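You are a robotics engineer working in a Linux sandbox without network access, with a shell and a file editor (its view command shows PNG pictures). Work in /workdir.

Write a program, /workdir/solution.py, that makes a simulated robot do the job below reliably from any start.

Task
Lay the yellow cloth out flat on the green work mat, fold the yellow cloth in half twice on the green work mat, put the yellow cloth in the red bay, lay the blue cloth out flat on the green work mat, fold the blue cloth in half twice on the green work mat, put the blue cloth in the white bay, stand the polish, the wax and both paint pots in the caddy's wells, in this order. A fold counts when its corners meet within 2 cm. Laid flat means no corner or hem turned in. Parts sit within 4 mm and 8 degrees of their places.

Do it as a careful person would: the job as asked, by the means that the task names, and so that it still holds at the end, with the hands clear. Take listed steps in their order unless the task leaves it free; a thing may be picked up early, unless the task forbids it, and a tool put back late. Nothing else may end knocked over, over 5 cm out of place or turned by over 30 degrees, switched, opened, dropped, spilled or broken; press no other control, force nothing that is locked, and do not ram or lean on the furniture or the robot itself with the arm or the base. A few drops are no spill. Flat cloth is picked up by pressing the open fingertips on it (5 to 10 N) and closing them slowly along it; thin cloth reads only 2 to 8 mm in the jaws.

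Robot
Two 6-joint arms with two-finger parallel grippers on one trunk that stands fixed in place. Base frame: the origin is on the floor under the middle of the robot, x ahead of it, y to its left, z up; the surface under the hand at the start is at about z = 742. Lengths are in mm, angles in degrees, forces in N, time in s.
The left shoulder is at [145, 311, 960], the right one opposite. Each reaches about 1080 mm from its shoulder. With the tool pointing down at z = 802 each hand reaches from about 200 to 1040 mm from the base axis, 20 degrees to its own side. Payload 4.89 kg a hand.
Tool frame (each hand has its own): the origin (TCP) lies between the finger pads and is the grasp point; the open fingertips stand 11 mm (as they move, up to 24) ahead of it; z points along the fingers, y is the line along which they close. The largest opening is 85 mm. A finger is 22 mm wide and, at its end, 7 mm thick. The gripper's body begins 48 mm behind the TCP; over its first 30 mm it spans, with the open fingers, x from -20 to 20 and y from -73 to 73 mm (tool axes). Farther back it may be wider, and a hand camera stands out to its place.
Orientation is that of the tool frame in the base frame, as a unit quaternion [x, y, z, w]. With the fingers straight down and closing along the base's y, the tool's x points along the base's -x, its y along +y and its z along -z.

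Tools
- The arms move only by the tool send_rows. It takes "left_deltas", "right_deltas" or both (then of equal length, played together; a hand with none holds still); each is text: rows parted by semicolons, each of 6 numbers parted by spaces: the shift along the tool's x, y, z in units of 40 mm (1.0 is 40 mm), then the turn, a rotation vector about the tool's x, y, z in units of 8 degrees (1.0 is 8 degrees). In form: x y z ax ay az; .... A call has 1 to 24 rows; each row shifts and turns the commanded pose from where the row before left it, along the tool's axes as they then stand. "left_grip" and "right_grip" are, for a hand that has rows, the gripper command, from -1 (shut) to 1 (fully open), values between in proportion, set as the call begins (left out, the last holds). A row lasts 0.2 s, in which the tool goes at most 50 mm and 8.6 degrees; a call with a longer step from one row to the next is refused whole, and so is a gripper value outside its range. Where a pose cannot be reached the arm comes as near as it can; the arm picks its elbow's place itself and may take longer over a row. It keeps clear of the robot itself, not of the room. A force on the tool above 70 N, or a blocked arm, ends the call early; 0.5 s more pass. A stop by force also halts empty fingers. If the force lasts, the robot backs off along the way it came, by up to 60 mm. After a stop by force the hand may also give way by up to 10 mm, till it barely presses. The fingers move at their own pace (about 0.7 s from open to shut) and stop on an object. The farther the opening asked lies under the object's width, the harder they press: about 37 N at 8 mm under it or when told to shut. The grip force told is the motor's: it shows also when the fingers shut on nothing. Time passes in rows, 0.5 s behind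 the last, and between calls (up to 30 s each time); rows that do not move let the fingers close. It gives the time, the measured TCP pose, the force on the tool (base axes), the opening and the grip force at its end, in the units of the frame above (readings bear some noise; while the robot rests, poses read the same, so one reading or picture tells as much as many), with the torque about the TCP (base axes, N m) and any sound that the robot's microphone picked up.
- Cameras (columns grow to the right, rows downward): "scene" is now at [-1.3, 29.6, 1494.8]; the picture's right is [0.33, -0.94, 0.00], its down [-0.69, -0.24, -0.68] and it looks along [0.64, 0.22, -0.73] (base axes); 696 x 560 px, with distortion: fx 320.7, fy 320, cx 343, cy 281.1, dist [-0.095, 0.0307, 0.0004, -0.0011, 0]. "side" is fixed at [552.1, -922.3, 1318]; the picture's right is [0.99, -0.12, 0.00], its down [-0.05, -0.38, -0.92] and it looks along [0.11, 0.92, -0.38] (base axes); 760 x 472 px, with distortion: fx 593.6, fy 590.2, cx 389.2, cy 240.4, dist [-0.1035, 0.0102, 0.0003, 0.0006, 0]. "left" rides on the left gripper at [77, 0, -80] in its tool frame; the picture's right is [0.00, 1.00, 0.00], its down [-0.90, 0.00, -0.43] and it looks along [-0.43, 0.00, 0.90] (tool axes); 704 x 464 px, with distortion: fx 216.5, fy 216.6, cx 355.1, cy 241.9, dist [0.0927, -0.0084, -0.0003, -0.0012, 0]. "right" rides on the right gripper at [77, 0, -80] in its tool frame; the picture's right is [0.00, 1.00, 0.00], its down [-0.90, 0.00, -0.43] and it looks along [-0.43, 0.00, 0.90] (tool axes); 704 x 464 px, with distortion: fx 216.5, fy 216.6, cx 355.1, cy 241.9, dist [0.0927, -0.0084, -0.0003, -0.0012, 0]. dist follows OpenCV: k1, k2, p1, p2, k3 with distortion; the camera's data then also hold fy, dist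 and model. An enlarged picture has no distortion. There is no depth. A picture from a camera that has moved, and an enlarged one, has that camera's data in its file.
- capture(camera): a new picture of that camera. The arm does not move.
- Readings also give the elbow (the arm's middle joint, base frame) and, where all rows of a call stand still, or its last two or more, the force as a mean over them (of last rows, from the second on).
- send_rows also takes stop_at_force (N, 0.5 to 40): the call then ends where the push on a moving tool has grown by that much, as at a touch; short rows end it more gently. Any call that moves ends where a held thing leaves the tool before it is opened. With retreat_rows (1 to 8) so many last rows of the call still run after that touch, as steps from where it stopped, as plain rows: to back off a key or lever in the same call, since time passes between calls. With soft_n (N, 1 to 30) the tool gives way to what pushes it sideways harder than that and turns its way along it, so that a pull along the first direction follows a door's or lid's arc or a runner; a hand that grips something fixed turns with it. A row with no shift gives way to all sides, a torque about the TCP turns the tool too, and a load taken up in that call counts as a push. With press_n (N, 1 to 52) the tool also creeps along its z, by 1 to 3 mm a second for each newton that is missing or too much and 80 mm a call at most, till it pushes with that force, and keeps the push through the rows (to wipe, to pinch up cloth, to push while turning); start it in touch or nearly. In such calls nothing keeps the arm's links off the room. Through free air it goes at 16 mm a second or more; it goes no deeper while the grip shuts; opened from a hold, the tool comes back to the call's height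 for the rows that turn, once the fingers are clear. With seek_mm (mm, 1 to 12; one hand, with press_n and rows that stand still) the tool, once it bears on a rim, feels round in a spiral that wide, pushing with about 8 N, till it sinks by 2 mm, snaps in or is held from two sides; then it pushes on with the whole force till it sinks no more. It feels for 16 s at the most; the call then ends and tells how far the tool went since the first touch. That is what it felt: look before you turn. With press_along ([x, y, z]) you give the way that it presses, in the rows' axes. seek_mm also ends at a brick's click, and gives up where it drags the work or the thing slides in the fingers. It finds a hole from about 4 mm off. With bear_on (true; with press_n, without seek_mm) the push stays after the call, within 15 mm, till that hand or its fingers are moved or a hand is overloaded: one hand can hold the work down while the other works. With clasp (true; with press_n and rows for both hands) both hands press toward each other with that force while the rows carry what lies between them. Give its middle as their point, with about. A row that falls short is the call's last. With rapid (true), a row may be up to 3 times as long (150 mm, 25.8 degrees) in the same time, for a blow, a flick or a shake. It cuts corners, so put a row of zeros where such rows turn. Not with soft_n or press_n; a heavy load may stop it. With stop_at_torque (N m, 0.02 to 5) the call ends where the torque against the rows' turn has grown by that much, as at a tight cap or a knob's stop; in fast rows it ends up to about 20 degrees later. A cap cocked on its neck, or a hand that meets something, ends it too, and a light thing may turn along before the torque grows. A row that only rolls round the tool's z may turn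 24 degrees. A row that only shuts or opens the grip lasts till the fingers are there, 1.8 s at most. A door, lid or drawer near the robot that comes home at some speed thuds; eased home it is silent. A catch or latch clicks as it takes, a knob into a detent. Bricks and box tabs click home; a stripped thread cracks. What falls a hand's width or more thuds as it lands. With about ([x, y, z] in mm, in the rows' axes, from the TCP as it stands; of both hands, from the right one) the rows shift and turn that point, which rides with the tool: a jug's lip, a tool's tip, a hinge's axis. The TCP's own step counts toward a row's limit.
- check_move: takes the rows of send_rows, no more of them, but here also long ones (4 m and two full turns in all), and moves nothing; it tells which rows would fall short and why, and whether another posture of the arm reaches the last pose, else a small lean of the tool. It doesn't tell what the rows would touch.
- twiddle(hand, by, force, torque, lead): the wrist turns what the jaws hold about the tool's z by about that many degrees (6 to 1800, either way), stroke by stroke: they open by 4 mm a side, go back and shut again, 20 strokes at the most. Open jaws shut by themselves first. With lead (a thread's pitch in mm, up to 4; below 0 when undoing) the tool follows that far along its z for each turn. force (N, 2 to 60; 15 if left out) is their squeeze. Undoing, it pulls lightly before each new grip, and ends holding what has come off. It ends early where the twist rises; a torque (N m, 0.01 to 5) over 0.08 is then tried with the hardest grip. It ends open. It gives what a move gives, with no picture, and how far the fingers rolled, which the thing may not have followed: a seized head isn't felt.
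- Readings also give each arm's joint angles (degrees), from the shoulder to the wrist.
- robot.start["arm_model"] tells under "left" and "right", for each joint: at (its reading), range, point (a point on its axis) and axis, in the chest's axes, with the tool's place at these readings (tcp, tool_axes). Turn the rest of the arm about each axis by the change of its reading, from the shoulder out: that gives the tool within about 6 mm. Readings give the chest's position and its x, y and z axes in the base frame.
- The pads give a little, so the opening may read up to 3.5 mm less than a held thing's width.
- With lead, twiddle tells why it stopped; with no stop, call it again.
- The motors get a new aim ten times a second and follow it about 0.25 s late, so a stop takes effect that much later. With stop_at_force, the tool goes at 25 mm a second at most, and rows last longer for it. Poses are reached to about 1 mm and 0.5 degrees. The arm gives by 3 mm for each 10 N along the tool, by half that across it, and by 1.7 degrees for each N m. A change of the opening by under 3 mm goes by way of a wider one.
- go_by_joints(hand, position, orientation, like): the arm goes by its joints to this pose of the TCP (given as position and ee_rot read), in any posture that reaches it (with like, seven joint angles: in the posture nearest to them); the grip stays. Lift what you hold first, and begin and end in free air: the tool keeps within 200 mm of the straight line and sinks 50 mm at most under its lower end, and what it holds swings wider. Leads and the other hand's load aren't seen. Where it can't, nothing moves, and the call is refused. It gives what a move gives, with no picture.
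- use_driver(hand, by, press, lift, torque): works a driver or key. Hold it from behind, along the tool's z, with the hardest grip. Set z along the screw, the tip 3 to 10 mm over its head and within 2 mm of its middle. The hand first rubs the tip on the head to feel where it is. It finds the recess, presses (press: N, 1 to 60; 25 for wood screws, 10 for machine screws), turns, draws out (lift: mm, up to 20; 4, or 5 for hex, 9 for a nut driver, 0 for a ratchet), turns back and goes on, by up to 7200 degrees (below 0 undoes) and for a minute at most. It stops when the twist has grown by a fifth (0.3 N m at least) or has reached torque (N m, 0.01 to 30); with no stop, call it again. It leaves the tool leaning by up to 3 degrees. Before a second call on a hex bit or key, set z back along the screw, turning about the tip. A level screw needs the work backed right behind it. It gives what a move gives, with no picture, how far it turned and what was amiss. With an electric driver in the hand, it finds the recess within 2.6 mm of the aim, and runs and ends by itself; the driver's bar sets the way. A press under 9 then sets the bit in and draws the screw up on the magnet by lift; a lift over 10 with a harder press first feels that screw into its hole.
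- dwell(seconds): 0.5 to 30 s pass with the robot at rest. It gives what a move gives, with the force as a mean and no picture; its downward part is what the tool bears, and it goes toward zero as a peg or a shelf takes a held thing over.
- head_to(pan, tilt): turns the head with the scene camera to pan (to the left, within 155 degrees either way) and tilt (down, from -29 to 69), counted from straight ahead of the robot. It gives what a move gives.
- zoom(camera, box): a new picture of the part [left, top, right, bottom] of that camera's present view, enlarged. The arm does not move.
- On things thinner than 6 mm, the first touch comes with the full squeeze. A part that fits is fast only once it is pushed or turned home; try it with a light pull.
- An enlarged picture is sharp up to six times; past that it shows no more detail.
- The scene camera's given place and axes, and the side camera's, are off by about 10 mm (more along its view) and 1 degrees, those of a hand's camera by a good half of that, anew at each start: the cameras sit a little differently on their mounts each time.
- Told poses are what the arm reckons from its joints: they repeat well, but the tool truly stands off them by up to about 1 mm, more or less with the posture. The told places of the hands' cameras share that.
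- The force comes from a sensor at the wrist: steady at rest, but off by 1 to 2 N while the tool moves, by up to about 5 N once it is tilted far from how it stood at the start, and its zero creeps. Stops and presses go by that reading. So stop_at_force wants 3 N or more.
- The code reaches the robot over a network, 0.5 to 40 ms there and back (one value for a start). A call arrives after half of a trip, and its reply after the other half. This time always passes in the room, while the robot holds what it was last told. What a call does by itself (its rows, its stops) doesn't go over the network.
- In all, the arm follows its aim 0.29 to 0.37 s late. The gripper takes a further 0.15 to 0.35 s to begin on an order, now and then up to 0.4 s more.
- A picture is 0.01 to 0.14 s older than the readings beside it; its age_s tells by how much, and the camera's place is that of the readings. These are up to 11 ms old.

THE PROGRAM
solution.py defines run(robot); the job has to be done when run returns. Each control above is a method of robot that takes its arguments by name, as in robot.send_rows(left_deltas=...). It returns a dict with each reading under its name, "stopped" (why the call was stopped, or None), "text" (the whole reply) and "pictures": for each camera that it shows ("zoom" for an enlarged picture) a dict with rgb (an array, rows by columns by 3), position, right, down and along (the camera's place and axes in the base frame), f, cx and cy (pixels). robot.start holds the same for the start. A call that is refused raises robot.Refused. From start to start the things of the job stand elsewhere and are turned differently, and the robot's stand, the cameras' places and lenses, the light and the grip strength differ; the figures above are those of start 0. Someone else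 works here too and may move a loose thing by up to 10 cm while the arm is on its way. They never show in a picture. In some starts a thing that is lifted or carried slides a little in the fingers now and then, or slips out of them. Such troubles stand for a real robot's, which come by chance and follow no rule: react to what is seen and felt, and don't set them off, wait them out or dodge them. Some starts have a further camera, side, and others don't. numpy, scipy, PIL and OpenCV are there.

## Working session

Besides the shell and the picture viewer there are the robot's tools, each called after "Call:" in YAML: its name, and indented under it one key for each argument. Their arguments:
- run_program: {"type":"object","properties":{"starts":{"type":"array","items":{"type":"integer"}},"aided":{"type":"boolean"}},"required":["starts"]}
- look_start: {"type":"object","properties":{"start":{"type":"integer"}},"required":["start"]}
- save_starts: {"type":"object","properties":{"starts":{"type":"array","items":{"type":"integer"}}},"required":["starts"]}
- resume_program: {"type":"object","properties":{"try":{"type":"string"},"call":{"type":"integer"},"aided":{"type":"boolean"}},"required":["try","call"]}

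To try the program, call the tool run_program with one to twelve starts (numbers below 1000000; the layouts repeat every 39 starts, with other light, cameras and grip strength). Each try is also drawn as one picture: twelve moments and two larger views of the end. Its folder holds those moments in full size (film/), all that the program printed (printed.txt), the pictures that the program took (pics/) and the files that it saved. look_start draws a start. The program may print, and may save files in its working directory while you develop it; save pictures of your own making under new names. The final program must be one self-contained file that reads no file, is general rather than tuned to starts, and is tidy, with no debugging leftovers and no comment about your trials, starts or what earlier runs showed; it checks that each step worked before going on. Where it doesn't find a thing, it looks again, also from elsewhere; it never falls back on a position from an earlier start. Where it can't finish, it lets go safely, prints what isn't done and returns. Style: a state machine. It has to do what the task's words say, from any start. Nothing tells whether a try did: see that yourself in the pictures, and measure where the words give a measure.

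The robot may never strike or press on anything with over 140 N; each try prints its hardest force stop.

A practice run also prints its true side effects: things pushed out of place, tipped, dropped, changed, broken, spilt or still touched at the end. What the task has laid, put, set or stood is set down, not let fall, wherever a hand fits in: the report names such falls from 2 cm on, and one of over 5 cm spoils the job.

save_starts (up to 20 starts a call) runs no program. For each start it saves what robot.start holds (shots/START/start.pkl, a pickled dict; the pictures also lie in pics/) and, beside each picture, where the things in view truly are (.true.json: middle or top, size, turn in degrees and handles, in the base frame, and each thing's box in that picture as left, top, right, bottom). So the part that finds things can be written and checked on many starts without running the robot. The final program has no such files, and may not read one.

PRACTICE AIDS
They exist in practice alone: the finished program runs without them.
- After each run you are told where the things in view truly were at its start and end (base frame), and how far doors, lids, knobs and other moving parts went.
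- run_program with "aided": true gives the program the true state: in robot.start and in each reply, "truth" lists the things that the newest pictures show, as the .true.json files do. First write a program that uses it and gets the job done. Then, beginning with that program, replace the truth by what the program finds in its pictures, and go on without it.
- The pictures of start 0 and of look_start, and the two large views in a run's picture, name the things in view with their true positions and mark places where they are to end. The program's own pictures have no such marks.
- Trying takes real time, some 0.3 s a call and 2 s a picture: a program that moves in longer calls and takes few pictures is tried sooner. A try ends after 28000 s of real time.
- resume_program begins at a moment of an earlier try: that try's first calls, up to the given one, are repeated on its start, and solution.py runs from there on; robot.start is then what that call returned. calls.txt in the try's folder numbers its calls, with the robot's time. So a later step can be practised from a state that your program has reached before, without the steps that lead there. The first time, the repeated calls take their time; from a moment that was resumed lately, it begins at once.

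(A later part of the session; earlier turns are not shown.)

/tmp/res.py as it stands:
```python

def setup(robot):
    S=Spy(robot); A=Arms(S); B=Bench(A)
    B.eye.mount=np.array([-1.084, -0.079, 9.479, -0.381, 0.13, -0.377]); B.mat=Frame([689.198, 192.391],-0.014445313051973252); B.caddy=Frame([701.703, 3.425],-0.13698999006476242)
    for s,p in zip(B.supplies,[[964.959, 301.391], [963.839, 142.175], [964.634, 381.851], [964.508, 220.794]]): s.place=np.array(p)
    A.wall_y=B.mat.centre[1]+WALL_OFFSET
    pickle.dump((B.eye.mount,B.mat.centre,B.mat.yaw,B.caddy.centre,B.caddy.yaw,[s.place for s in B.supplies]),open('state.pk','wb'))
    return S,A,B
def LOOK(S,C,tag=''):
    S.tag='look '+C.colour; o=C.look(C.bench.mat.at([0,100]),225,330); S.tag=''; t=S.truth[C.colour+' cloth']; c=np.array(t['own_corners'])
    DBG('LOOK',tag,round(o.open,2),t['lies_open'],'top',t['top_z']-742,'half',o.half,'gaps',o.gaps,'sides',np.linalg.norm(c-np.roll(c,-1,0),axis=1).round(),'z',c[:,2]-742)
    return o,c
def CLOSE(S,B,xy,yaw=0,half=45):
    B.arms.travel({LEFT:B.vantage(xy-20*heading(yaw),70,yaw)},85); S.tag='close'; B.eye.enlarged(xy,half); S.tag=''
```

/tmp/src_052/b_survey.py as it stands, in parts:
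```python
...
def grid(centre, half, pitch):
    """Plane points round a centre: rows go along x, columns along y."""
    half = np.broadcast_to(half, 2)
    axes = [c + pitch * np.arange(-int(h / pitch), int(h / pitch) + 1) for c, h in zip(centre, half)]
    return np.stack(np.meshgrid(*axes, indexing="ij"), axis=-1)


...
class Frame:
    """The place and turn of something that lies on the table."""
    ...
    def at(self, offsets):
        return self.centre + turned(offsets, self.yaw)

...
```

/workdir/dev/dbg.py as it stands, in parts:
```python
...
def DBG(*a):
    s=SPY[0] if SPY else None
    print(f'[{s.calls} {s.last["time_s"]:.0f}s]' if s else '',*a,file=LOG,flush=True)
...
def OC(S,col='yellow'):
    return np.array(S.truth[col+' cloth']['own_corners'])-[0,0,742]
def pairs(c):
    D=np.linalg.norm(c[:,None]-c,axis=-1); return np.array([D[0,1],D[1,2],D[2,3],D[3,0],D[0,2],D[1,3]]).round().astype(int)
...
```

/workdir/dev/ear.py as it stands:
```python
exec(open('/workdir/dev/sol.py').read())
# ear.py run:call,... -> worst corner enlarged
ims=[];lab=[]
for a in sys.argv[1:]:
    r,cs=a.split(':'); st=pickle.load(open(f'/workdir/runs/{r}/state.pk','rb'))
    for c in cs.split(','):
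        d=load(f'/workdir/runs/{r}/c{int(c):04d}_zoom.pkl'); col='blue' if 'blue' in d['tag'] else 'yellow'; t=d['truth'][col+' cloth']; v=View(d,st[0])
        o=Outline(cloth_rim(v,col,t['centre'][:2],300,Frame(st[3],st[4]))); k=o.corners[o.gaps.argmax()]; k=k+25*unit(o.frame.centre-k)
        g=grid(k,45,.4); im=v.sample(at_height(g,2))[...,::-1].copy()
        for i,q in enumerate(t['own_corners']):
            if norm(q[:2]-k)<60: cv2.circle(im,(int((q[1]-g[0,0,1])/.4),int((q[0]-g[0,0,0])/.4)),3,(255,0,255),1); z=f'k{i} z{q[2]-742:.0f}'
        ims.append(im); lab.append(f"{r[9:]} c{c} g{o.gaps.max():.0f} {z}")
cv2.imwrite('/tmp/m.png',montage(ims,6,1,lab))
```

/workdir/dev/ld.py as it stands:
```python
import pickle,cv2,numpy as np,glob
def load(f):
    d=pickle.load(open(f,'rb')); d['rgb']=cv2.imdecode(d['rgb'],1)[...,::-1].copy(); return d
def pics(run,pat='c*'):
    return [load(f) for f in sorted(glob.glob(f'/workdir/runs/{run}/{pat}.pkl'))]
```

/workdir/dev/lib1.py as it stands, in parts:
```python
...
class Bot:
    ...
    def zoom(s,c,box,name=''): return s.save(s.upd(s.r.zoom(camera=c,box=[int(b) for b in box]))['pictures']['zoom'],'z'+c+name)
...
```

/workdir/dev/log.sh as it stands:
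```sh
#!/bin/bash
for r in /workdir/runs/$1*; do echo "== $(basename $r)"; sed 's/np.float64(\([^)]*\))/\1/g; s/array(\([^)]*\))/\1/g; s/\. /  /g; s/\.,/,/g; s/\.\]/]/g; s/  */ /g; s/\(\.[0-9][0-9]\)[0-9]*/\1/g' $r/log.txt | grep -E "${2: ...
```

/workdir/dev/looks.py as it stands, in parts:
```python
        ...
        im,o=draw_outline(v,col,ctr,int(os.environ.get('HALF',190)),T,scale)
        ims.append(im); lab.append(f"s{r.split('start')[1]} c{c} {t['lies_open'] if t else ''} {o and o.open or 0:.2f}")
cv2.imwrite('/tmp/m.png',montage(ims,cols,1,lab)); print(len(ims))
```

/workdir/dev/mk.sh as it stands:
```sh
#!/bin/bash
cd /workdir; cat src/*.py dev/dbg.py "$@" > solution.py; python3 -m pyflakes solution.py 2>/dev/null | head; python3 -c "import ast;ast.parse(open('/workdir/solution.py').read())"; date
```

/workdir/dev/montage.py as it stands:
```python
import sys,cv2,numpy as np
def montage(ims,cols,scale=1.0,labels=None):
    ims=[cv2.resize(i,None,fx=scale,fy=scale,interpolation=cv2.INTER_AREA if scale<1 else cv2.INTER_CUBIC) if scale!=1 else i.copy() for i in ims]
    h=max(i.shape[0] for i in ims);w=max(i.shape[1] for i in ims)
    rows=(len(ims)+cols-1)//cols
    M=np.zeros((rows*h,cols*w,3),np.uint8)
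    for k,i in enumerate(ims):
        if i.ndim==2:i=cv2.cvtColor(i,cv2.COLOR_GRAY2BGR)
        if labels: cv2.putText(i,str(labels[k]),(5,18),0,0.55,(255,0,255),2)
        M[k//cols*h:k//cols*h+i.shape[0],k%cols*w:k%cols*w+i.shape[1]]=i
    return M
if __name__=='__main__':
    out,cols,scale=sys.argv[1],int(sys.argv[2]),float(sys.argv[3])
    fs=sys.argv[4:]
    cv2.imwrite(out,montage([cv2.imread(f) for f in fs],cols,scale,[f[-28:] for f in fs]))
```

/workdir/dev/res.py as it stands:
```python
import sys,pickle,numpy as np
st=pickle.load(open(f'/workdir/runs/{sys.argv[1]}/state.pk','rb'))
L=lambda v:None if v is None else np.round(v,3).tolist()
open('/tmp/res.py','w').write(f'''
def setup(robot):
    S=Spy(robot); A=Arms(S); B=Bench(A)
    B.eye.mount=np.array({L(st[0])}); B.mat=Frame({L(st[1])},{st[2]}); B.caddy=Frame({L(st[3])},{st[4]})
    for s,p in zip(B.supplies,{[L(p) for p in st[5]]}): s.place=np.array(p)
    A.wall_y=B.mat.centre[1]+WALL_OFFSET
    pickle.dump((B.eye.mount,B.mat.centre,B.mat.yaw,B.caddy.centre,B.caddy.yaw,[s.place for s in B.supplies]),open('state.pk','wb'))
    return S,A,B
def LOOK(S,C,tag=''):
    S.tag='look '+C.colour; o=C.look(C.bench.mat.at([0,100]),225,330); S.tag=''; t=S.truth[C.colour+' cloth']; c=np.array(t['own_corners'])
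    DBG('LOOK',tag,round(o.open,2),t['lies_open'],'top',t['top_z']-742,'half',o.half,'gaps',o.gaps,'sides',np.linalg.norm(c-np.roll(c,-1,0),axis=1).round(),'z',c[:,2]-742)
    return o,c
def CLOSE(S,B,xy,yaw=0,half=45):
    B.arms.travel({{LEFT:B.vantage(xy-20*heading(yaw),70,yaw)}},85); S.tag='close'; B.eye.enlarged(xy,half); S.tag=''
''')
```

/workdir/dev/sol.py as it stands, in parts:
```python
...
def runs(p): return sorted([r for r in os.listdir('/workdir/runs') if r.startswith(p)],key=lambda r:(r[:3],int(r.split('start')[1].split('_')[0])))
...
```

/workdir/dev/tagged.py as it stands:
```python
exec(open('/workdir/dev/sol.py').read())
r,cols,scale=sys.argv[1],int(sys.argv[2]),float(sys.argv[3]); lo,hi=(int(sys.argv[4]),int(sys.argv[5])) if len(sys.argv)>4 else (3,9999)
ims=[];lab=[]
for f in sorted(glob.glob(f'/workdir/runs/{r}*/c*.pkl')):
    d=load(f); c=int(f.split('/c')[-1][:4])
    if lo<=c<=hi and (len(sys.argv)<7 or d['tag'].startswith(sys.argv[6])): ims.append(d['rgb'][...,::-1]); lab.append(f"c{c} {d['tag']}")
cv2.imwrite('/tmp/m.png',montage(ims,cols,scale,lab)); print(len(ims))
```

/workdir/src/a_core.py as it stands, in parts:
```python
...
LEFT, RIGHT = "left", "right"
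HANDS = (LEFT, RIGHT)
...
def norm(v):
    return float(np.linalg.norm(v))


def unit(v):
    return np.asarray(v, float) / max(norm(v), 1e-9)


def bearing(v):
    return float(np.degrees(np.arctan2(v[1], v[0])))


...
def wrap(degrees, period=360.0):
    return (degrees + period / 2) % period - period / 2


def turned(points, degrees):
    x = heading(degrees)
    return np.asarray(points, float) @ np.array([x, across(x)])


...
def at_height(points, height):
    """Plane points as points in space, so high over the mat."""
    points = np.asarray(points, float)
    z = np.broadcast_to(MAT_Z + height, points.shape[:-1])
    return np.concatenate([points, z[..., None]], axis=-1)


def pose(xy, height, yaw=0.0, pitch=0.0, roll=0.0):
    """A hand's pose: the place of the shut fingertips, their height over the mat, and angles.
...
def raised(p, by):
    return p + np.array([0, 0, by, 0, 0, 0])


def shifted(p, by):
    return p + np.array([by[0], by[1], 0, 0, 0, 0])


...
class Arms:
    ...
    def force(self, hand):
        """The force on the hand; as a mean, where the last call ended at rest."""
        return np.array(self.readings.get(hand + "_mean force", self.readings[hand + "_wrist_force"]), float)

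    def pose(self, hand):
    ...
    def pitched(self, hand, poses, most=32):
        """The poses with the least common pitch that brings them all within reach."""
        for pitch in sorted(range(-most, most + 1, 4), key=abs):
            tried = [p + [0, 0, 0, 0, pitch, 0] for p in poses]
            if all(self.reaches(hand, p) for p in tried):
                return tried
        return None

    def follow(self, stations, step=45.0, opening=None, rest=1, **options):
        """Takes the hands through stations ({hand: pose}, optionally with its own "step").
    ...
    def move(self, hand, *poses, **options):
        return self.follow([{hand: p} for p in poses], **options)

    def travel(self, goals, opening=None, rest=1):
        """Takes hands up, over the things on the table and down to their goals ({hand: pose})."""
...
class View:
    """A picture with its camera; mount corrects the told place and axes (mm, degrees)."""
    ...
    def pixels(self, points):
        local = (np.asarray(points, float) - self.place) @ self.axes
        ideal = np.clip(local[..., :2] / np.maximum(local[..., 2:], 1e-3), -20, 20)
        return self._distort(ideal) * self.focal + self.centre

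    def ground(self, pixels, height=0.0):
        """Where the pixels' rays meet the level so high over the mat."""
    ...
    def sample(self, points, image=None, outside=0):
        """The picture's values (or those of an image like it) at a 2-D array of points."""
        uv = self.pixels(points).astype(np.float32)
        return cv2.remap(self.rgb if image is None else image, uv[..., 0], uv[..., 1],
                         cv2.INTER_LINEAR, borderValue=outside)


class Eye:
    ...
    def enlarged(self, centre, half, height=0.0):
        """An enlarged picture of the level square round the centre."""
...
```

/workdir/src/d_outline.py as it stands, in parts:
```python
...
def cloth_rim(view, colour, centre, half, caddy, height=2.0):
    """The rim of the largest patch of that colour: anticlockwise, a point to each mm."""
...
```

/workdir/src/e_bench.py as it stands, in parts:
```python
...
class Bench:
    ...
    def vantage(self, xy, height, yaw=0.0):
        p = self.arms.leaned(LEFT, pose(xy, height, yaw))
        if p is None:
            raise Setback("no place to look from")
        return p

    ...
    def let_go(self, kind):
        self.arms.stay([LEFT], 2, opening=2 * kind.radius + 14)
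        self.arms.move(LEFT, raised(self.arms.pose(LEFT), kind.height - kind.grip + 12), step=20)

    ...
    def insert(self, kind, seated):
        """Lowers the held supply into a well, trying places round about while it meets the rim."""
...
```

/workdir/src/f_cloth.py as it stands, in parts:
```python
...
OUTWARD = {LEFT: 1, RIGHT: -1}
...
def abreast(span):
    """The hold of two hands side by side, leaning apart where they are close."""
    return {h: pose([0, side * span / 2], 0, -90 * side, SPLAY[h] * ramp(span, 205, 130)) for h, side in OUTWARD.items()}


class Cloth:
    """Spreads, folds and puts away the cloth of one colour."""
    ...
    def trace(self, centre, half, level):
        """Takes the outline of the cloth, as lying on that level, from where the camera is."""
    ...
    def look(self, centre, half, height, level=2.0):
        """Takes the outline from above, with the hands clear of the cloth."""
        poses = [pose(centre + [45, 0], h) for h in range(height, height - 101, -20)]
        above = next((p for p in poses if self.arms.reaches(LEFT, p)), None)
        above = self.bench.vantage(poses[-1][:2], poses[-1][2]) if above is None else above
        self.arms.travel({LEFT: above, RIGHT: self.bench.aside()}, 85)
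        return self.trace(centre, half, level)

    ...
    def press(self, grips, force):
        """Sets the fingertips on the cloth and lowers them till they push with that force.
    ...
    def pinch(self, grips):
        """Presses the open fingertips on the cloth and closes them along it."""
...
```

Call:
resume_program:
  try: "064_start0"
  call: 136
  aided: true

```text
start 0: the program ran to its end; ended at 338 s after 54 calls; force stops 0; side effects: none; picture: runs/067_start0/film.png
truly, at the start (base frame, mm): yellow cloth middle [619.0, 624.0, 757.0], its own corners [[560.0, 692.0, 741.0], [588.0, 608.0, 741.0], [656.0, 532.0, 741.0], [615.0, 626.0, 762.0]], 23% lying open; green work mat top [690.0, 195.0, 742.0], turned -90.0 degrees; red bay top [589.0, 3.0, 746.0], turned -90.0 degrees; blue cloth middle [834.0, 586.0, 755.0], its own corners [[729.0, 586.0, 747.0], [820.0, 567.0, 743.0], [963.0, 546.0, 741.0], [814.0, 678.0, 742.0]], 32% lying open; white bay top [817.0, 3.0, 746.0], turned -90.0 degrees; polish bottle middle [781.0, 345.0, 786.0], turned -105.0 degrees; wax tin middle [694.0, 208.0, 760.0], turned 8.0 degrees; paint pot middle [848.0, 232.0, 762.0], turned 93.0 degrees; paint pot middle [699.0, 417.0, 762.0], turned 98.0 degrees; polishing caddy middle [703.0, 3.0, 752.0], turned -90.0 degrees; instruction sheet middle [585.0, -250.0, 750.0], its own corners [[473.0, -187.0, 750.0], [488.0, -335.0, 750.0], [697.0, -313.0, 750.0], [682.0, -165.0, 750.0]], 100% lying open
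truly, at the end (base frame, mm): yellow cloth middle [673.0, 273.0, 749.0], its own corners [[608.0, 407.0, 745.0], [726.0, 304.0, 754.0], [805.0, 202.0, 744.0], [554.0, 156.0, 743.0]], 63% lying open; green work mat top [690.0, 195.0, 742.0], turned -90.0 degrees; red bay top [589.0, 3.0, 746.0], turned -90.0 degrees; blue cloth middle [834.0, 586.0, 755.0], its own corners [[729.0, 586.0, 747.0], [820.0, 567.0, 743.0], [963.0, 546.0, 741.0], [814.0, 678.0, 742.0]], 32% lying open; white bay top [817.0, 3.0, 746.0], turned -90.0 degrees; polish bottle middle [966.0, 303.0, 784.0], turned -105.0 degrees; wax tin middle [966.0, 143.0, 758.0], turned 8.0 degrees; paint pot middle [966.0, 222.0, 760.0], turned 93.0 degrees; paint pot middle [966.0, 383.0, 760.0], turned 98.0 degrees; instruction sheet middle [585.0, -250.0, 750.0], its own corners [[473.0, -187.0, 750.0], [488.0, -335.0, 750.0], [697.0, -313.0, 750.0], [682.0, -165.0, 750.0]], 100% lying open; polishing caddy middle [703.0, 3.0, 752.0], turned -90.0 degrees; parts scale tare button middle [779.0, -405.0, 769.0], slid to -0.0 (shut 0.0, open 2.0)
truly, parts that move: parts scale tare button slides from 0 (shut) to 2 (open) mm: -0 at the start, -0 to -0 on the way, -0 at the end
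```

```bash
cd /workdir; dev/log.sh 067 . 200; rm runs/067_start0/c*_left.pkl; python3 dev/tagged.py 067_start0 5 0.45 0 999 "t "
```

```text
== 067_start0
[3 272s] start 1.03 0.97 top 11.0 [251 256 259 257] [-21 72] k3 g3 d3 z4 | k2 g19 d36 z5 | k1 g2 d3 z2 | k0 g2 d3 z1
[20 299s] 61 1 tip [36 -2] 5.0 f 63.0 1.4 [-0.2 -0.4 0.8]
[22 303s] 0 1 tip [-5 -2] 4.0 f 2.0 0.9 [-1.5 -1.9 1 ]
[24 305s] 0 7 tip [-6 -2] 9.0 f 2.0 6.2 [-1.3 -1.7 0.3]
[26 306s] 0 14 tip [-6 -2] 16.0 f 2.0 13.3 [-1.1 -1.7 0.6]
[28 307s] 0 21 tip [-5 -2] 24.0 f 2.0 20.6 [-1.6 -1.7 0.1]
[30 309s] 0 28 tip [-5 -2] 29.0 f 2.0 27.5 [-1.5 -1.7 0.1]
[32 310s] -6 35 tip [-10 -3] 36.0 f -4.0 34.1 [-2.2 -2.5 0.4]
[34 312s] -14 35 tip [-18 -2] 35.0 f -10.0 33.4 [-3.1 -3.4 0 ]
[36 313s] -24 35 tip [-27 -3] 35.0 f -20.0 33.7 [-3.9 -4.2 -0.1]
[38 316s] -24 70 tip [111 10] 12.0 f -25.0 69.9 [ 0 -0.7 0.3]
[40 317s] up tip [111 10] 12.0 f -25.0 100.1 [-0.1 -0.7 0.2]
[54 338s] end 0.66 0.63 top 32.0 [272 194 124 265] [ 3 66] k3 g2 d2 z3 | k2 g13 d76 z12 | k1 g12 d12 z2 | k0 g9 d7 z1
15
```

View /tmp/m.png

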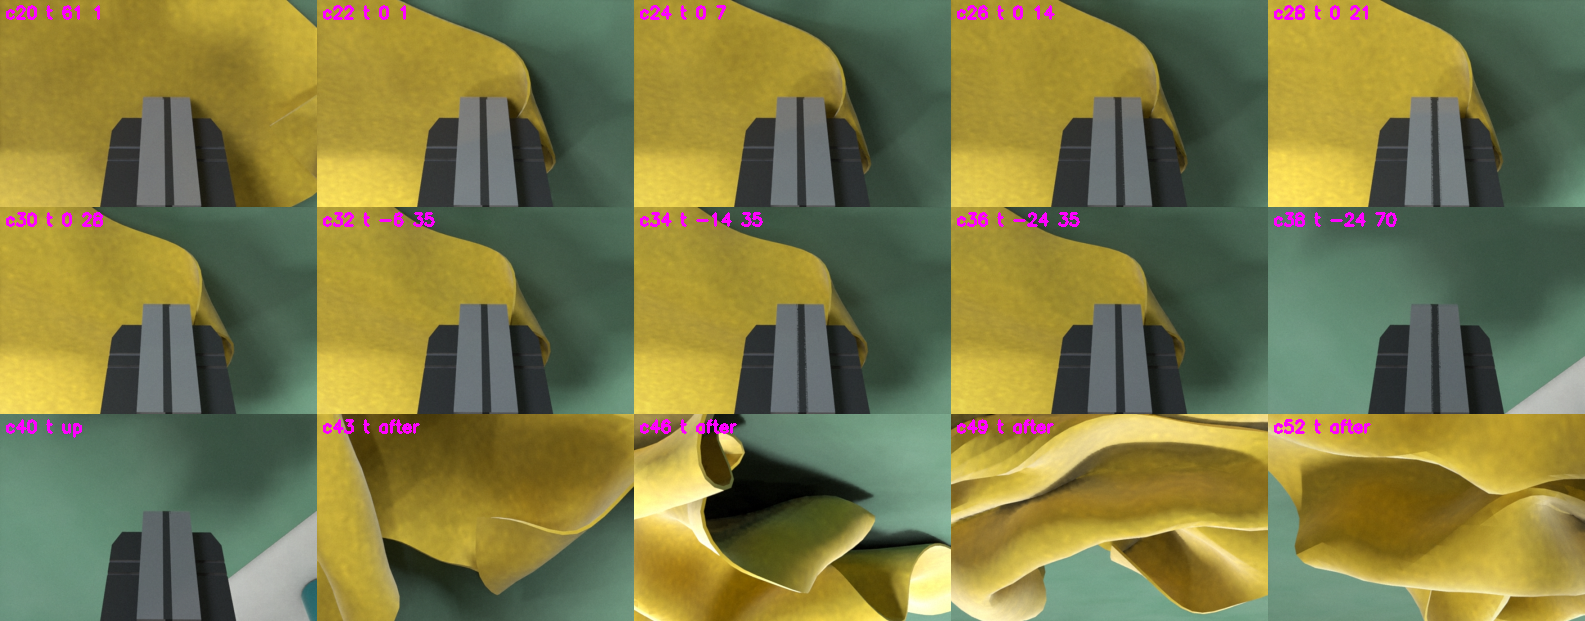

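```bash
cd /workdir && python3 dev/ear.py 065_start0:3,42 066_start0:63; python3 - <<'EOF'
import sys; sys.path.insert(0,'/workdir/dev')
from ld import *; import cv2,numpy as np
a=load('/workdir/runs/066_start0/c0006_zoom.pkl')['rgb'][...,::-1][20:380,100:600]; b=load('/workdir/runs/066_start0/c0015_zoom.pkl')['rgb'][...,::-1][20:380,150:650]; c=load('/workdir/runs/066_start0/c0009_zoom.pkl')['rgb'][...,::-1][90:450,100:600]
m=cv2.imread('/tmp/m.png'); top=np.hstack([a,b,c]); m=np.pad(m,((0,0),(0,1500-m.shape[1]),(0,0)))
cv2.imwrite('/tmp/m.png',np.vstack([top,m]))
EOF
```

```text
(no output)
```

View /tmp/m.png

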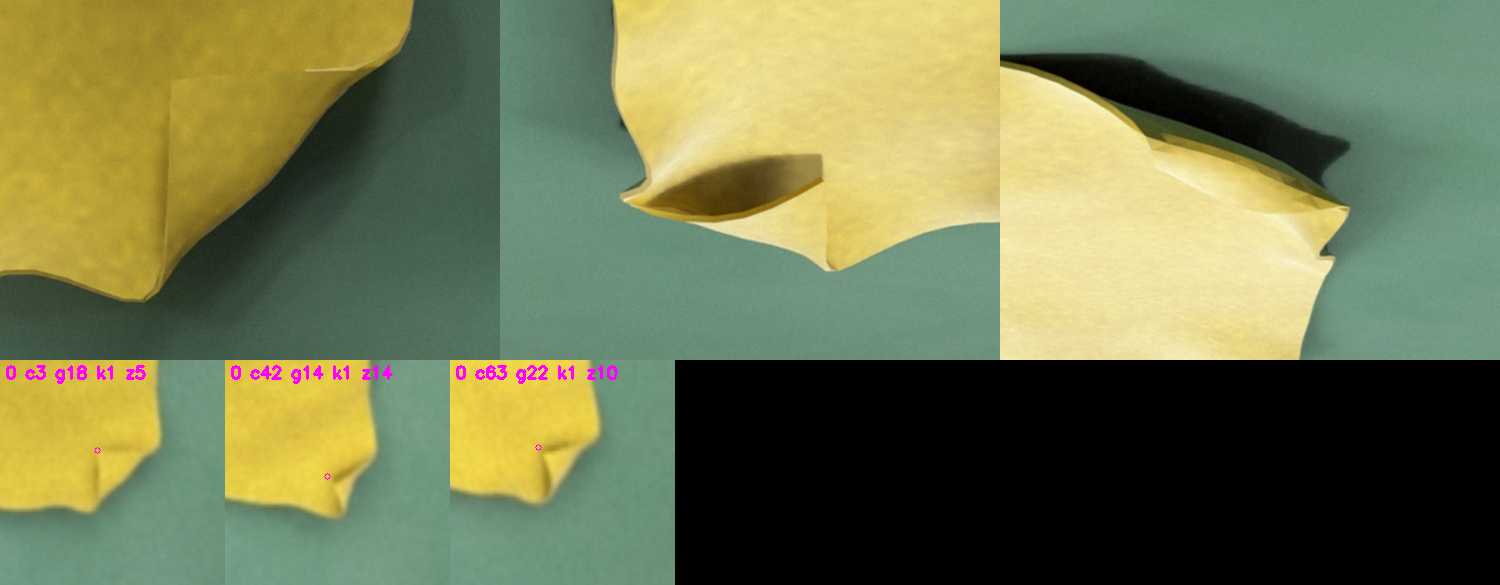

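```bash
cd /workdir && cat > dev/lib4.py <<'EOF'
def EAR(S,C,tag,near):
    A=C.arms
    o=C.look(near,190,280); c=OC(S,C.colour); D=np.linalg.norm(c[:,None,:2]-o.corners,axis=-1); j=D.argmin(0)
    i=int(D.min(0).argmax()); k=o.corners[i]; inward=unit(o.frame.centre-k)
    DBG(tag,f'{o.open:.2f}',S.truth[C.colour+' cloth']['lies_open'],o.gaps.round(),'worst',i,'own',j[i],turned(c[j[i],:2]-k,45-bearing(inward)).round(),c[j[i],2],pairs(c))
    A.travel({LEFT:C.bench.vantage(k+20*inward+[45,0],50)},85); S.tag='t '+tag; C.bench.eye.enlarged(k+20*inward,36); S.tag=''
    return o,i,k,inward
def cure(C,kind,o,i,k,inward):
    A=C.arms; gap=o.gaps[i]; hand,helper=HANDS if i>1 else HANDS[::-1]
    Y=lambda a:wrap(bearing(inward)+a+45*OUTWARD[hand],180)-45*OUTWARD[hand]
    if hand==RIGHT: A.travel({LEFT:C.bench.vantage(C.bench.mat.at([-40,260]),200)})
    def hold(at,f):
        p=shifted(abreast(240)[helper],at); p=(A.pitched(helper,[p,raised(p,40)]) or [p])[0]
        A.travel({helper:raised(p,40)},0); C.press({helper:p},f)
    if kind in('press','twist'):
        p=pose(k+(gap+6)*inward,0,Y(90)); A.travel({hand:raised(p,12)},0)
        A.move(hand,raised(p,-12),step=2,stop_at_force=20 if kind=='press' else 3); DBG('    F',A.force(hand),A.pose(hand)[2]); q=A.aims[hand]
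        if kind=='twist': A.move(hand,q+[0,0,0,40,0,0],q-[0,0,0,40,0,0],q)
        A.move(hand,raised(q,30),step=10)
    elif kind[:5]=='pinch':
        a=float(kind[5:]); p=pose(k+(gap+8+10*abs(np.sin(np.radians(a))))*inward,0,Y(a))
        try: C.pinch({hand:p}); A.move(hand,raised(p,18),step=6)
        except Setback as e: DBG('   ',e)
        C.let_go([hand])
    elif kind[:6]=='stroke':
        a=float(kind[6:]); d=turned(inward,a); m=k+(gap+8)*inward
        hold(m+(215 if a else 270)*d,6)
        p=pose(m+35*d,0,Y(a+90)); A.travel({hand:raised(p,30)},0); C.press({hand:p},2.5); z=A.pose(hand)[2]+1.2
        A.move(hand,raised(p,z),pose(m-25*d,z,p[3]),step=5); DBG('    F',A.force(hand))
        A.move(hand,pose(m+10*d,z+6,p[3]),pose(m+25*d,30,p[3]),step=6); A.move(helper,raised(A.aims[helper],30),step=10)
def tug(C,o,i):
    A=C.arms; G={}
    for h,j in zip(HANDS,sorted((i,(i+2)%4),reverse=True)):
        p=pose(o.corners[j]+(2*o.gaps[j]+22)*unit(o.frame.centre-o.corners[j]),0,-90*OUTWARD[h]); G[h]=(A.pitched(h,[p,raised(p,40)]) or [p])[0]
    A.travel({h:raised(p,40) for h,p in G.items()},0); C.press(G,3); u=unit(G[LEFT][:2]-G[RIGHT][:2]); by=max(362-norm(o.corners[i]-o.corners[(i+2)%4]),0)/2
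    E={h:shifted(A.aims[h],OUTWARD[h]*by*u) for h in HANDS}; A.follow([E|{'step':6},{h:raised(p,30) for h,p in E.items()}],step=12)
EOF
cat > dev/e38.py <<'EOF'
def run(robot):
    S,A,B=setup(robot); C=Cloth(B,'yellow'); e=EAR(S,C,'start',B.mat.at([-20,75]))
    for kind in ('press','twist','pinch0','pinch45','pinch-45','stroke45','pinch90'):
        try: cure(C,kind,*e)
        except Setback as x: DBG('SET',x)
        e=EAR(S,C,kind,e[0].frame.centre)
        if e[0].open<.98: tug(C,*e[:2]); e=EAR(S,C,' tug',e[0].frame.centre)
        if e[0].gaps.max()<7: break
EOF
dev/mk.sh /tmp/res.py dev/lib3.py dev/lib4.py dev/e38.py
```

```text
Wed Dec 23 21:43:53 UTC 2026
```

Call:
resume_program:
  try: "064_start0"
  call: 136
  aided: true

```text
start 0: the program ran to its end; ended at 475 s after 115 calls; force stops 0; side effects: none; picture: runs/068_start0/film.png
truly, at the start (base frame, mm): yellow cloth middle [619.0, 624.0, 757.0], its own corners [[560.0, 692.0, 741.0], [588.0, 608.0, 741.0], [656.0, 532.0, 741.0], [615.0, 626.0, 762.0]], 23% lying open; green work mat top [690.0, 195.0, 742.0], turned -90.0 degrees; red bay top [589.0, 3.0, 746.0], turned -90.0 degrees; blue cloth middle [834.0, 586.0, 755.0], its own corners [[729.0, 586.0, 747.0], [820.0, 567.0, 743.0], [963.0, 546.0, 741.0], [814.0, 678.0, 742.0]], 32% lying open; white bay top [817.0, 3.0, 746.0], turned -90.0 degrees; polish bottle middle [781.0, 345.0, 786.0], turned -105.0 degrees; wax tin middle [694.0, 208.0, 760.0], turned 8.0 degrees; paint pot middle [848.0, 232.0, 762.0], turned 93.0 degrees; paint pot middle [699.0, 417.0, 762.0], turned 98.0 degrees; polishing caddy middle [703.0, 3.0, 752.0], turned -90.0 degrees; instruction sheet middle [585.0, -250.0, 750.0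], its own corners [[473.0, -187.0, 750.0], [488.0, -335.0, 750.0], [697.0, -313.0, 750.0], [682.0, -165.0, 750.0]], 100% lying open
truly, at the end (base frame, mm): yellow cloth middle [716.0, 315.0, 744.0], its own corners [[583.0, 428.0, 746.0], [810.0, 434.0, 763.0], [854.0, 202.0, 744.0], [601.0, 175.0, 743.0]], 97% lying open; green work mat top [690.0, 195.0, 742.0], turned -90.0 degrees; red bay top [589.0, 3.0, 746.0], turned -90.0 degrees; blue cloth middle [834.0, 586.0, 755.0], its own corners [[729.0, 586.0, 747.0], [820.0, 567.0, 743.0], [963.0, 546.0, 741.0], [814.0, 678.0, 742.0]], 32% lying open; white bay top [817.0, 3.0, 746.0], turned -90.0 degrees; polish bottle middle [966.0, 303.0, 784.0], turned -105.0 degrees; wax tin middle [966.0, 143.0, 758.0], turned 8.0 degrees; paint pot middle [966.0, 222.0, 760.0], turned 93.0 degrees; paint pot middle [966.0, 383.0, 760.0], turned 98.0 degrees; instruction sheet middle [585.0, -250.0, 750.0], its own corners [[473.0, -187.0, 750.0], [488.0, -335.0, 750.0], [697.0, -313.0, 750.0], [682.0, -165.0, 750.0]], 100% lying open; polishing caddy middle [703.0, 3.0, 752.0], turned -90.0 degrees; parts scale tare button middle [779.0, -405.0, 769.0], slid to -0.0 (shut 0.0, open 2.0)
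truly, parts that move: parts scale tare button slides from 0 (shut) to 2 (open) mm: -0 at the start, -0 to -0 on the way, -0 at the end
```

```bash
cd /workdir; dev/log.sh 068 . 200; python3 dev/tagged.py 068_start0 6 0.42 0 999 "t "
```

```text
== 068_start0
[3 273s] start 1.02 0.97 [ 2 3 18 3] worst 2 own 1 [27 24] 5.0 [231 231 254 253 361 322]
[7 281s] F [-1 -0.2 4.9] 1.00
[10 285s] press 1.02 0.97 [ 2 2 19 3] worst 2 own 1 [27 24] 4.0 [231 230 254 253 361 321]
[14 293s] F [ 0.1 -0.3 1.3] 1.40
[18 302s] twist 1.01 0.97 [ 2 2 20 3] worst 2 own 1 [24 27] 4.0 [228 228 252 253 360 317]
[27 318s] shut ('l', 610, 0, 0.9, 6.77, -2, 1.6)
[37 336s] shut ('l', 610, 0, 0.7, 10.43, 1, 2.9)
[42 343s] pinch0 0.97 0.92 [2 2 1 4] worst 2 own 1 [14 16] 15.0 [214 224 253 256 353 313]
[53 363s] tug 1.03 0.98 [ 3 1 16 2] worst 2 own 1 [27 21] 7.0 [225 234 255 257 353 332]
[64 387s] shut ('l', 624, 0, 0.7, 7.27, 12, 2.9)
[69 395s] pinch45 1.01 0.96 [ 3 2 11 2] worst 2 own 1 [19 25] 14.0 [224 230 254 256 353 327]
[79 412s] shut ('l', 634, 0, 0.9, 7.24, -1, 1.2)
[88 428s] shut ('l', 634, 0, 0.8, 9.89, 18, 2.9)
[93 435s] pinch-45 1.00 0.95 [ 3 2 12 2] worst 2 own 1 [27 13] 22.0 [221 233 255 256 351 329]
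[109 464s] F [ 0.1 -0.6 0.5]
[113 472s] stroke45 1.02 0.97 [3 2 4 2] worst 2 own 1 [27 2] 21.0 [228 237 254 254 353 333]
10
```

View /tmp/m.png

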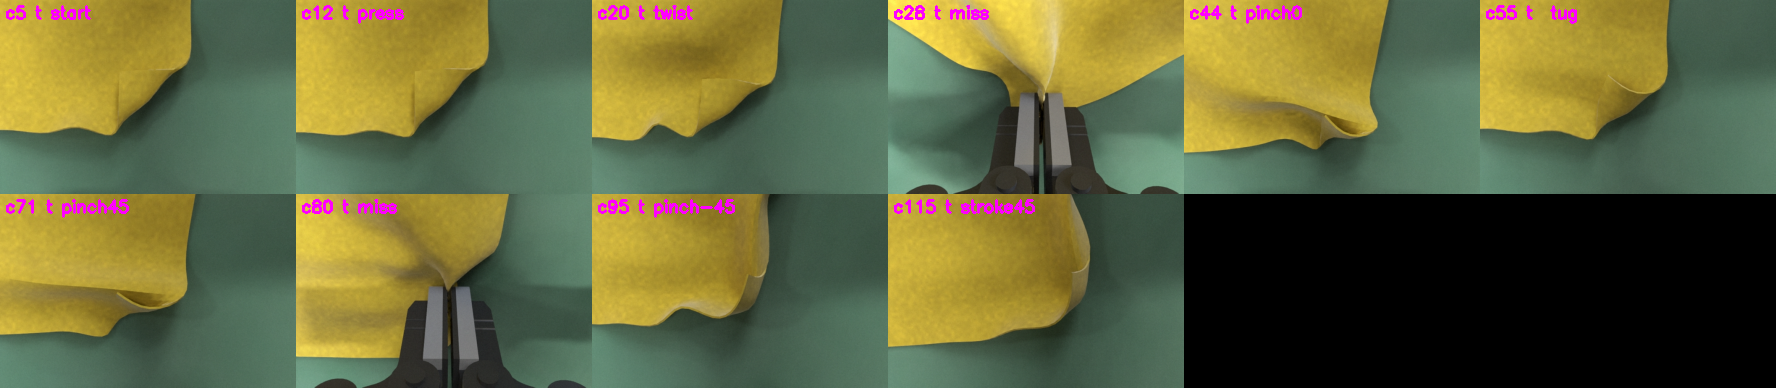

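```bash
cd /workdir && cat > /tmp/t.py <<'EOF'
exec(open('/workdir/dev/sol.py').read())
import collections
for r in runs('064')+runs('052'):
    st=pickle.load(open(f'/workdir/runs/{r}/state.pk','rb')); out=[]
    for f in sorted(glob.glob(f'/workdir/runs/{r}/c*zoom.pkl')):
        d=pickle.load(open(f,'rb'))
        if not d['tag'].startswith('look'): continue
        t=d['truth'][d['tag'].split()[1]+' cloth']
        if t['lies_open']<.94: continue
        c=np.array(t['own_corners'])-[0,0,742]
        for i in range(4):
            a,b,o=c[(i+1)%4,:2],c[i-1,:2],c[(i+2)%4,:2]
            if abs(norm(a-o)-252)<6 and abs(norm(b-o)-252)<6:
                e=c[i,:2]-(a+b-o); u=np.array([e@unit(o-a),e@unit(o-b)])
                if norm(u)>9: out.append(f"k{i}({u[0]:.0f},{u[1]:.0f},{c[i,2]:.0f})t{t['top_z']-742:.0f}")
    print(r,*out[:9])
print({k:v for k,v in t.items()})
EOF
python3 /tmp/t.py
```

```text
064_start0 k1(24,23,5)t11 k1(27,28,4)t10 k1(25,29,4)t10 k1(25,31,4)t10 k1(26,29,4)t10 k1(25,29,4)t10 k1(25,29,4)t10 k1(24,28,4)t10 k1(26,29,4)t10
064_start5 k2(-2,9,1)t9 k3(9,3,7)t9
064_start9 k2(3,15,1)t17 k3(15,-2,1)t17 k3(10,22,0)t9 k3(9,19,0)t8 k3(9,20,0)t8 k3(10,18,0)t8 k3(9,18,0)t8
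064_start12 k1(14,14,0)t8
064_start17 k1(19,7,8)t8 k1(19,7,7)t7 k1(22,7,7)t7 k1(20,7,7)t7 k1(20,7,7)t7 k1(21,7,7)t7 k1(21,8,7)t7 k1(19,6,7)t7 k1(19,7,7)t9
064_start22
052_start0
052_start1
052_start3
052_start5
052_start7
052_start9 k1(38,42,7)t13 k1(38,42,7)t13 k1(15,18,15)t15 k1(15,18,15)t15 k1(14,15,13)t14 k1(14,15,13)t14 k1(11,11,9)t13 k1(11,11,9)t13 k3(22,17,10)t10
052_start10
052_start12
052_start17 k3(4,14,7)t9
052_start22 k3(23,15,1)t9 k3(23,15,1)t7 k3(23,15,1)t7 k3(23,15,1)t7 k1(17,16,9)t11
052_start31
052_start37 k3(12,9,7)t8 k3(12,9,7)t8
{'name': 'blue cloth', 'centre': [864.0, -37.0, 751.0], 'corners': [[926.0, -101.0, 759.0], [918.0, 29.0, 747.0], [794.0, 25.0, 747.0], [803.0, -104.0, 746.0]], 'top_z': 774.0, 'own_corners': [[930.0, 1.0, 762.0], [901.0, 21.0, 768.0], [919.0, 24.0, 748.0], [918.0, 29.0, 747.0]], 'lies_open': 0.27}
```

```bash
cd /workdir && grep -m3 "grip': -1" runs/064_start0/trace.txt; cat > dev/story.py <<'EOF'
exec(open('/workdir/dev/sol.py').read())
import re
# story.py cols scale run:lo-hi ...
ims=[];lab=[]; cols,scale=int(sys.argv[1]),float(sys.argv[2]); H=int(os.environ.get('HALF',175))
for a in sys.argv[3:]:
    r,rg=a.split(':'); lo,hi=map(int,rg.split('-'))
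    st=pickle.load(open(f'/workdir/runs/{r}/state.pk','rb'))
    P=[(int(l.split()[0]),np.array(re.search(r'-> \[([^\]]*)\]',l)[1].split(),float)) for l in open(f'/workdir/runs/{r}/trace.txt') if "grip': -1" in l]
    L=[(int(f[-13:-9]),f) for f in sorted(glob.glob(f'/workdir/runs/{r}/c*zoom.pkl')) if pickle.load(open(f,'rb'))['tag'].startswith('look')]
    for (c,f),(c2,_) in zip(L,L[1:]+[(9999,0)]):
        if not lo<=c<=hi: continue
        d=load(f); col=d['tag'].split()[1]; t=d['truth'].get(col+' cloth'); v=View(d,st[0])
        rim=cloth_rim(v,col,v.ground(v.size/2),330,Frame(st[3],st[4]))
        if rim is None: continue
        g=grid((rim.max(0)+rim.min(0))/2,H,1/scale); im=v.sample(at_height(g,2))[...,::-1].copy()
        Q=lambda q:(int(round((q[1]-g[0,0,1])*scale)),int(round((q[0]-g[0,0,0])*scale)))
        for i,q in enumerate(t['own_corners'] if t else []):
            q=Q(v.ground(v.pixels(np.array(q,float)),2)); cv2.circle(im,q,2,(255,0,255),-1); cv2.putText(im,str(i),(q[0]+4,q[1]-3),0,.45,(255,0,255),1)
        for n,p in P:
            if c<n<c2 and p[2]<15: cv2.circle(im,Q(p),int(11*scale),(0,0,255),1)
        ims.append(im); lab.append(f"s{r.split('start')[1]} c{c} {t['lies_open'] if t else ''}")
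cv2.imwrite('/tmp/m.png',montage(ims,cols,1,lab)); print(len(ims))
EOF
python3 dev/story.py 6 0.9 064_start0:0-126 064_start12:0-151 064_start17:0-174
```

```text
66 103.1 l 1 [0. 0. 0.] {'left_grip': -1.0} -> [678.1 581.1   0.9] F [-0.6, -0.7, 7.3] m 6.49 w 1.9 
81 139.5 l 1 [0. 0. 0.] {'left_grip': -1.0, 'right_grip': -1.0} -> [682.6 369.    2. ] F [-0.3, -0.3, 6.5] m 6.4 w 4.0 
81 139.5 r 1 [0. 0. 0.] {'left_grip': -1.0, 'right_grip': -1.0} -> [708.6 155.6   2. ] F [-1.2, 0.8, 8.6] m 8.17 w 7.6 
20
```

View /tmp/m.png

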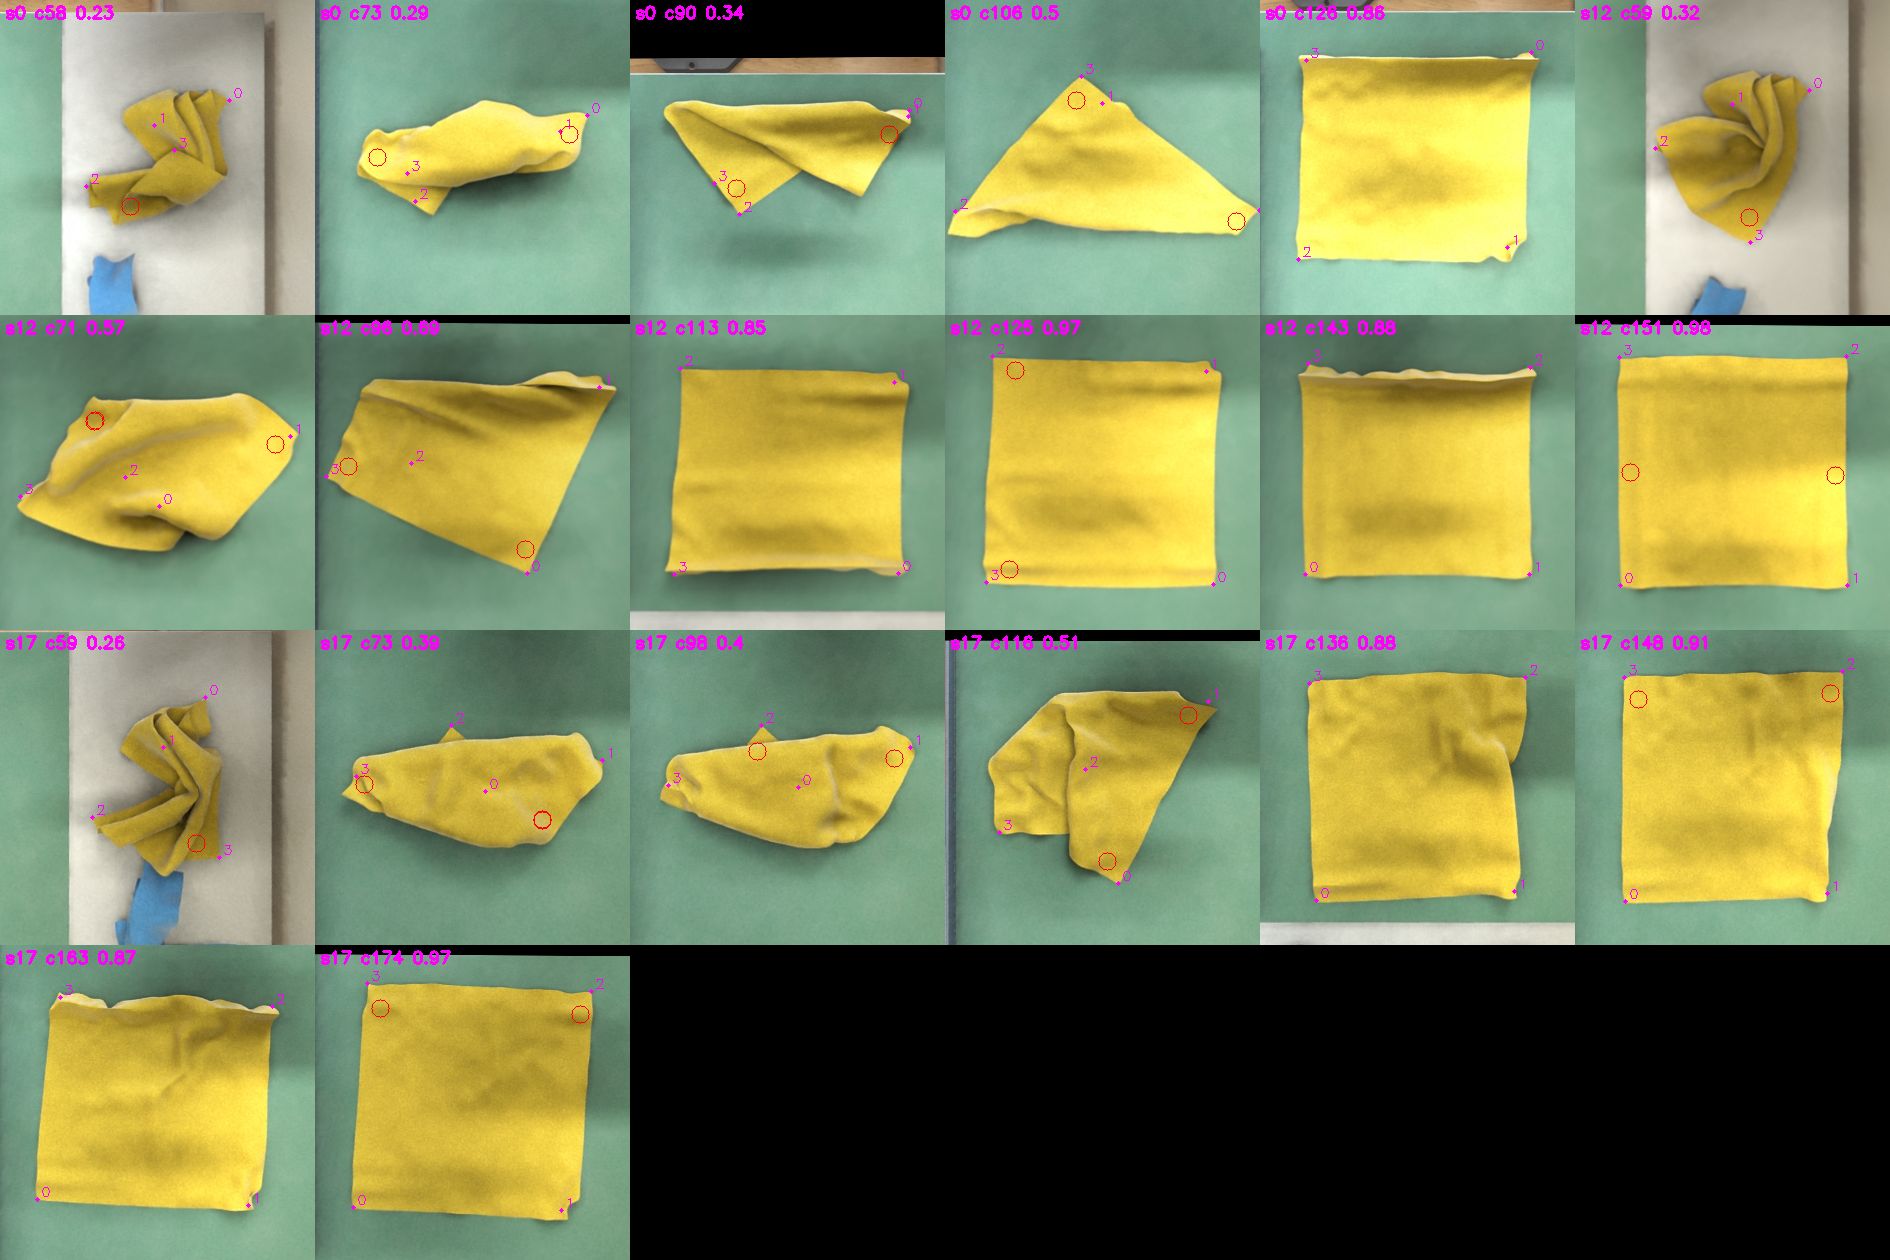

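```bash
cd /workdir && cat > dev/own.py <<'EOF'
exec(open('/workdir/dev/sol.py').read())
# own.py run:k:call,... -> own corner enlarged
ims=[];lab=[]
for a in sys.argv[1:]:
    r,i,cs=a.split(':'); st=pickle.load(open(f'/workdir/runs/{r}/state.pk','rb'))
    for c in cs.split(','):
        d=load(f'/workdir/runs/{r}/c{int(c):04d}_zoom.pkl'); col='blue' if 'blue' in d['tag'] else 'yellow'; t=d['truth'][col+' cloth']; v=View(d,st[0])
        q=np.array(t['own_corners'][int(i)]); g=grid(q[:2],45,.4); im=v.sample(at_height(g,q[2]-742))[...,::-1].copy()
        cv2.circle(im,(112,112),2,(255,0,255),1)
        ims.append(im); lab.append(f"{r[9:]} c{c} z{q[2]-742:.0f}")
cv2.imwrite('/tmp/m.png',montage(ims,8,1,lab))
EOF
python3 dev/own.py 064_start12:1:71,96,113 064_start17:1:73,98,116,136 064_start0:1:73; cp /tmp/m.png /tmp/m2.png; python3 dev/story.py 6 0.85 064_start9:266-387; python3 -c "
import cv2,numpy as np
a,b=cv2.imread('/tmp/m2.png'),cv2.imread('/tmp/m.png'); w=max(a.shape[1],b.shape[1]); cv2.imwrite('/tmp/m.png',np.vstack([np.pad(x,((0,0),(0,w-x.shape[1]),(0,0))) for x in (a,b)]))"
```

```text
10
```

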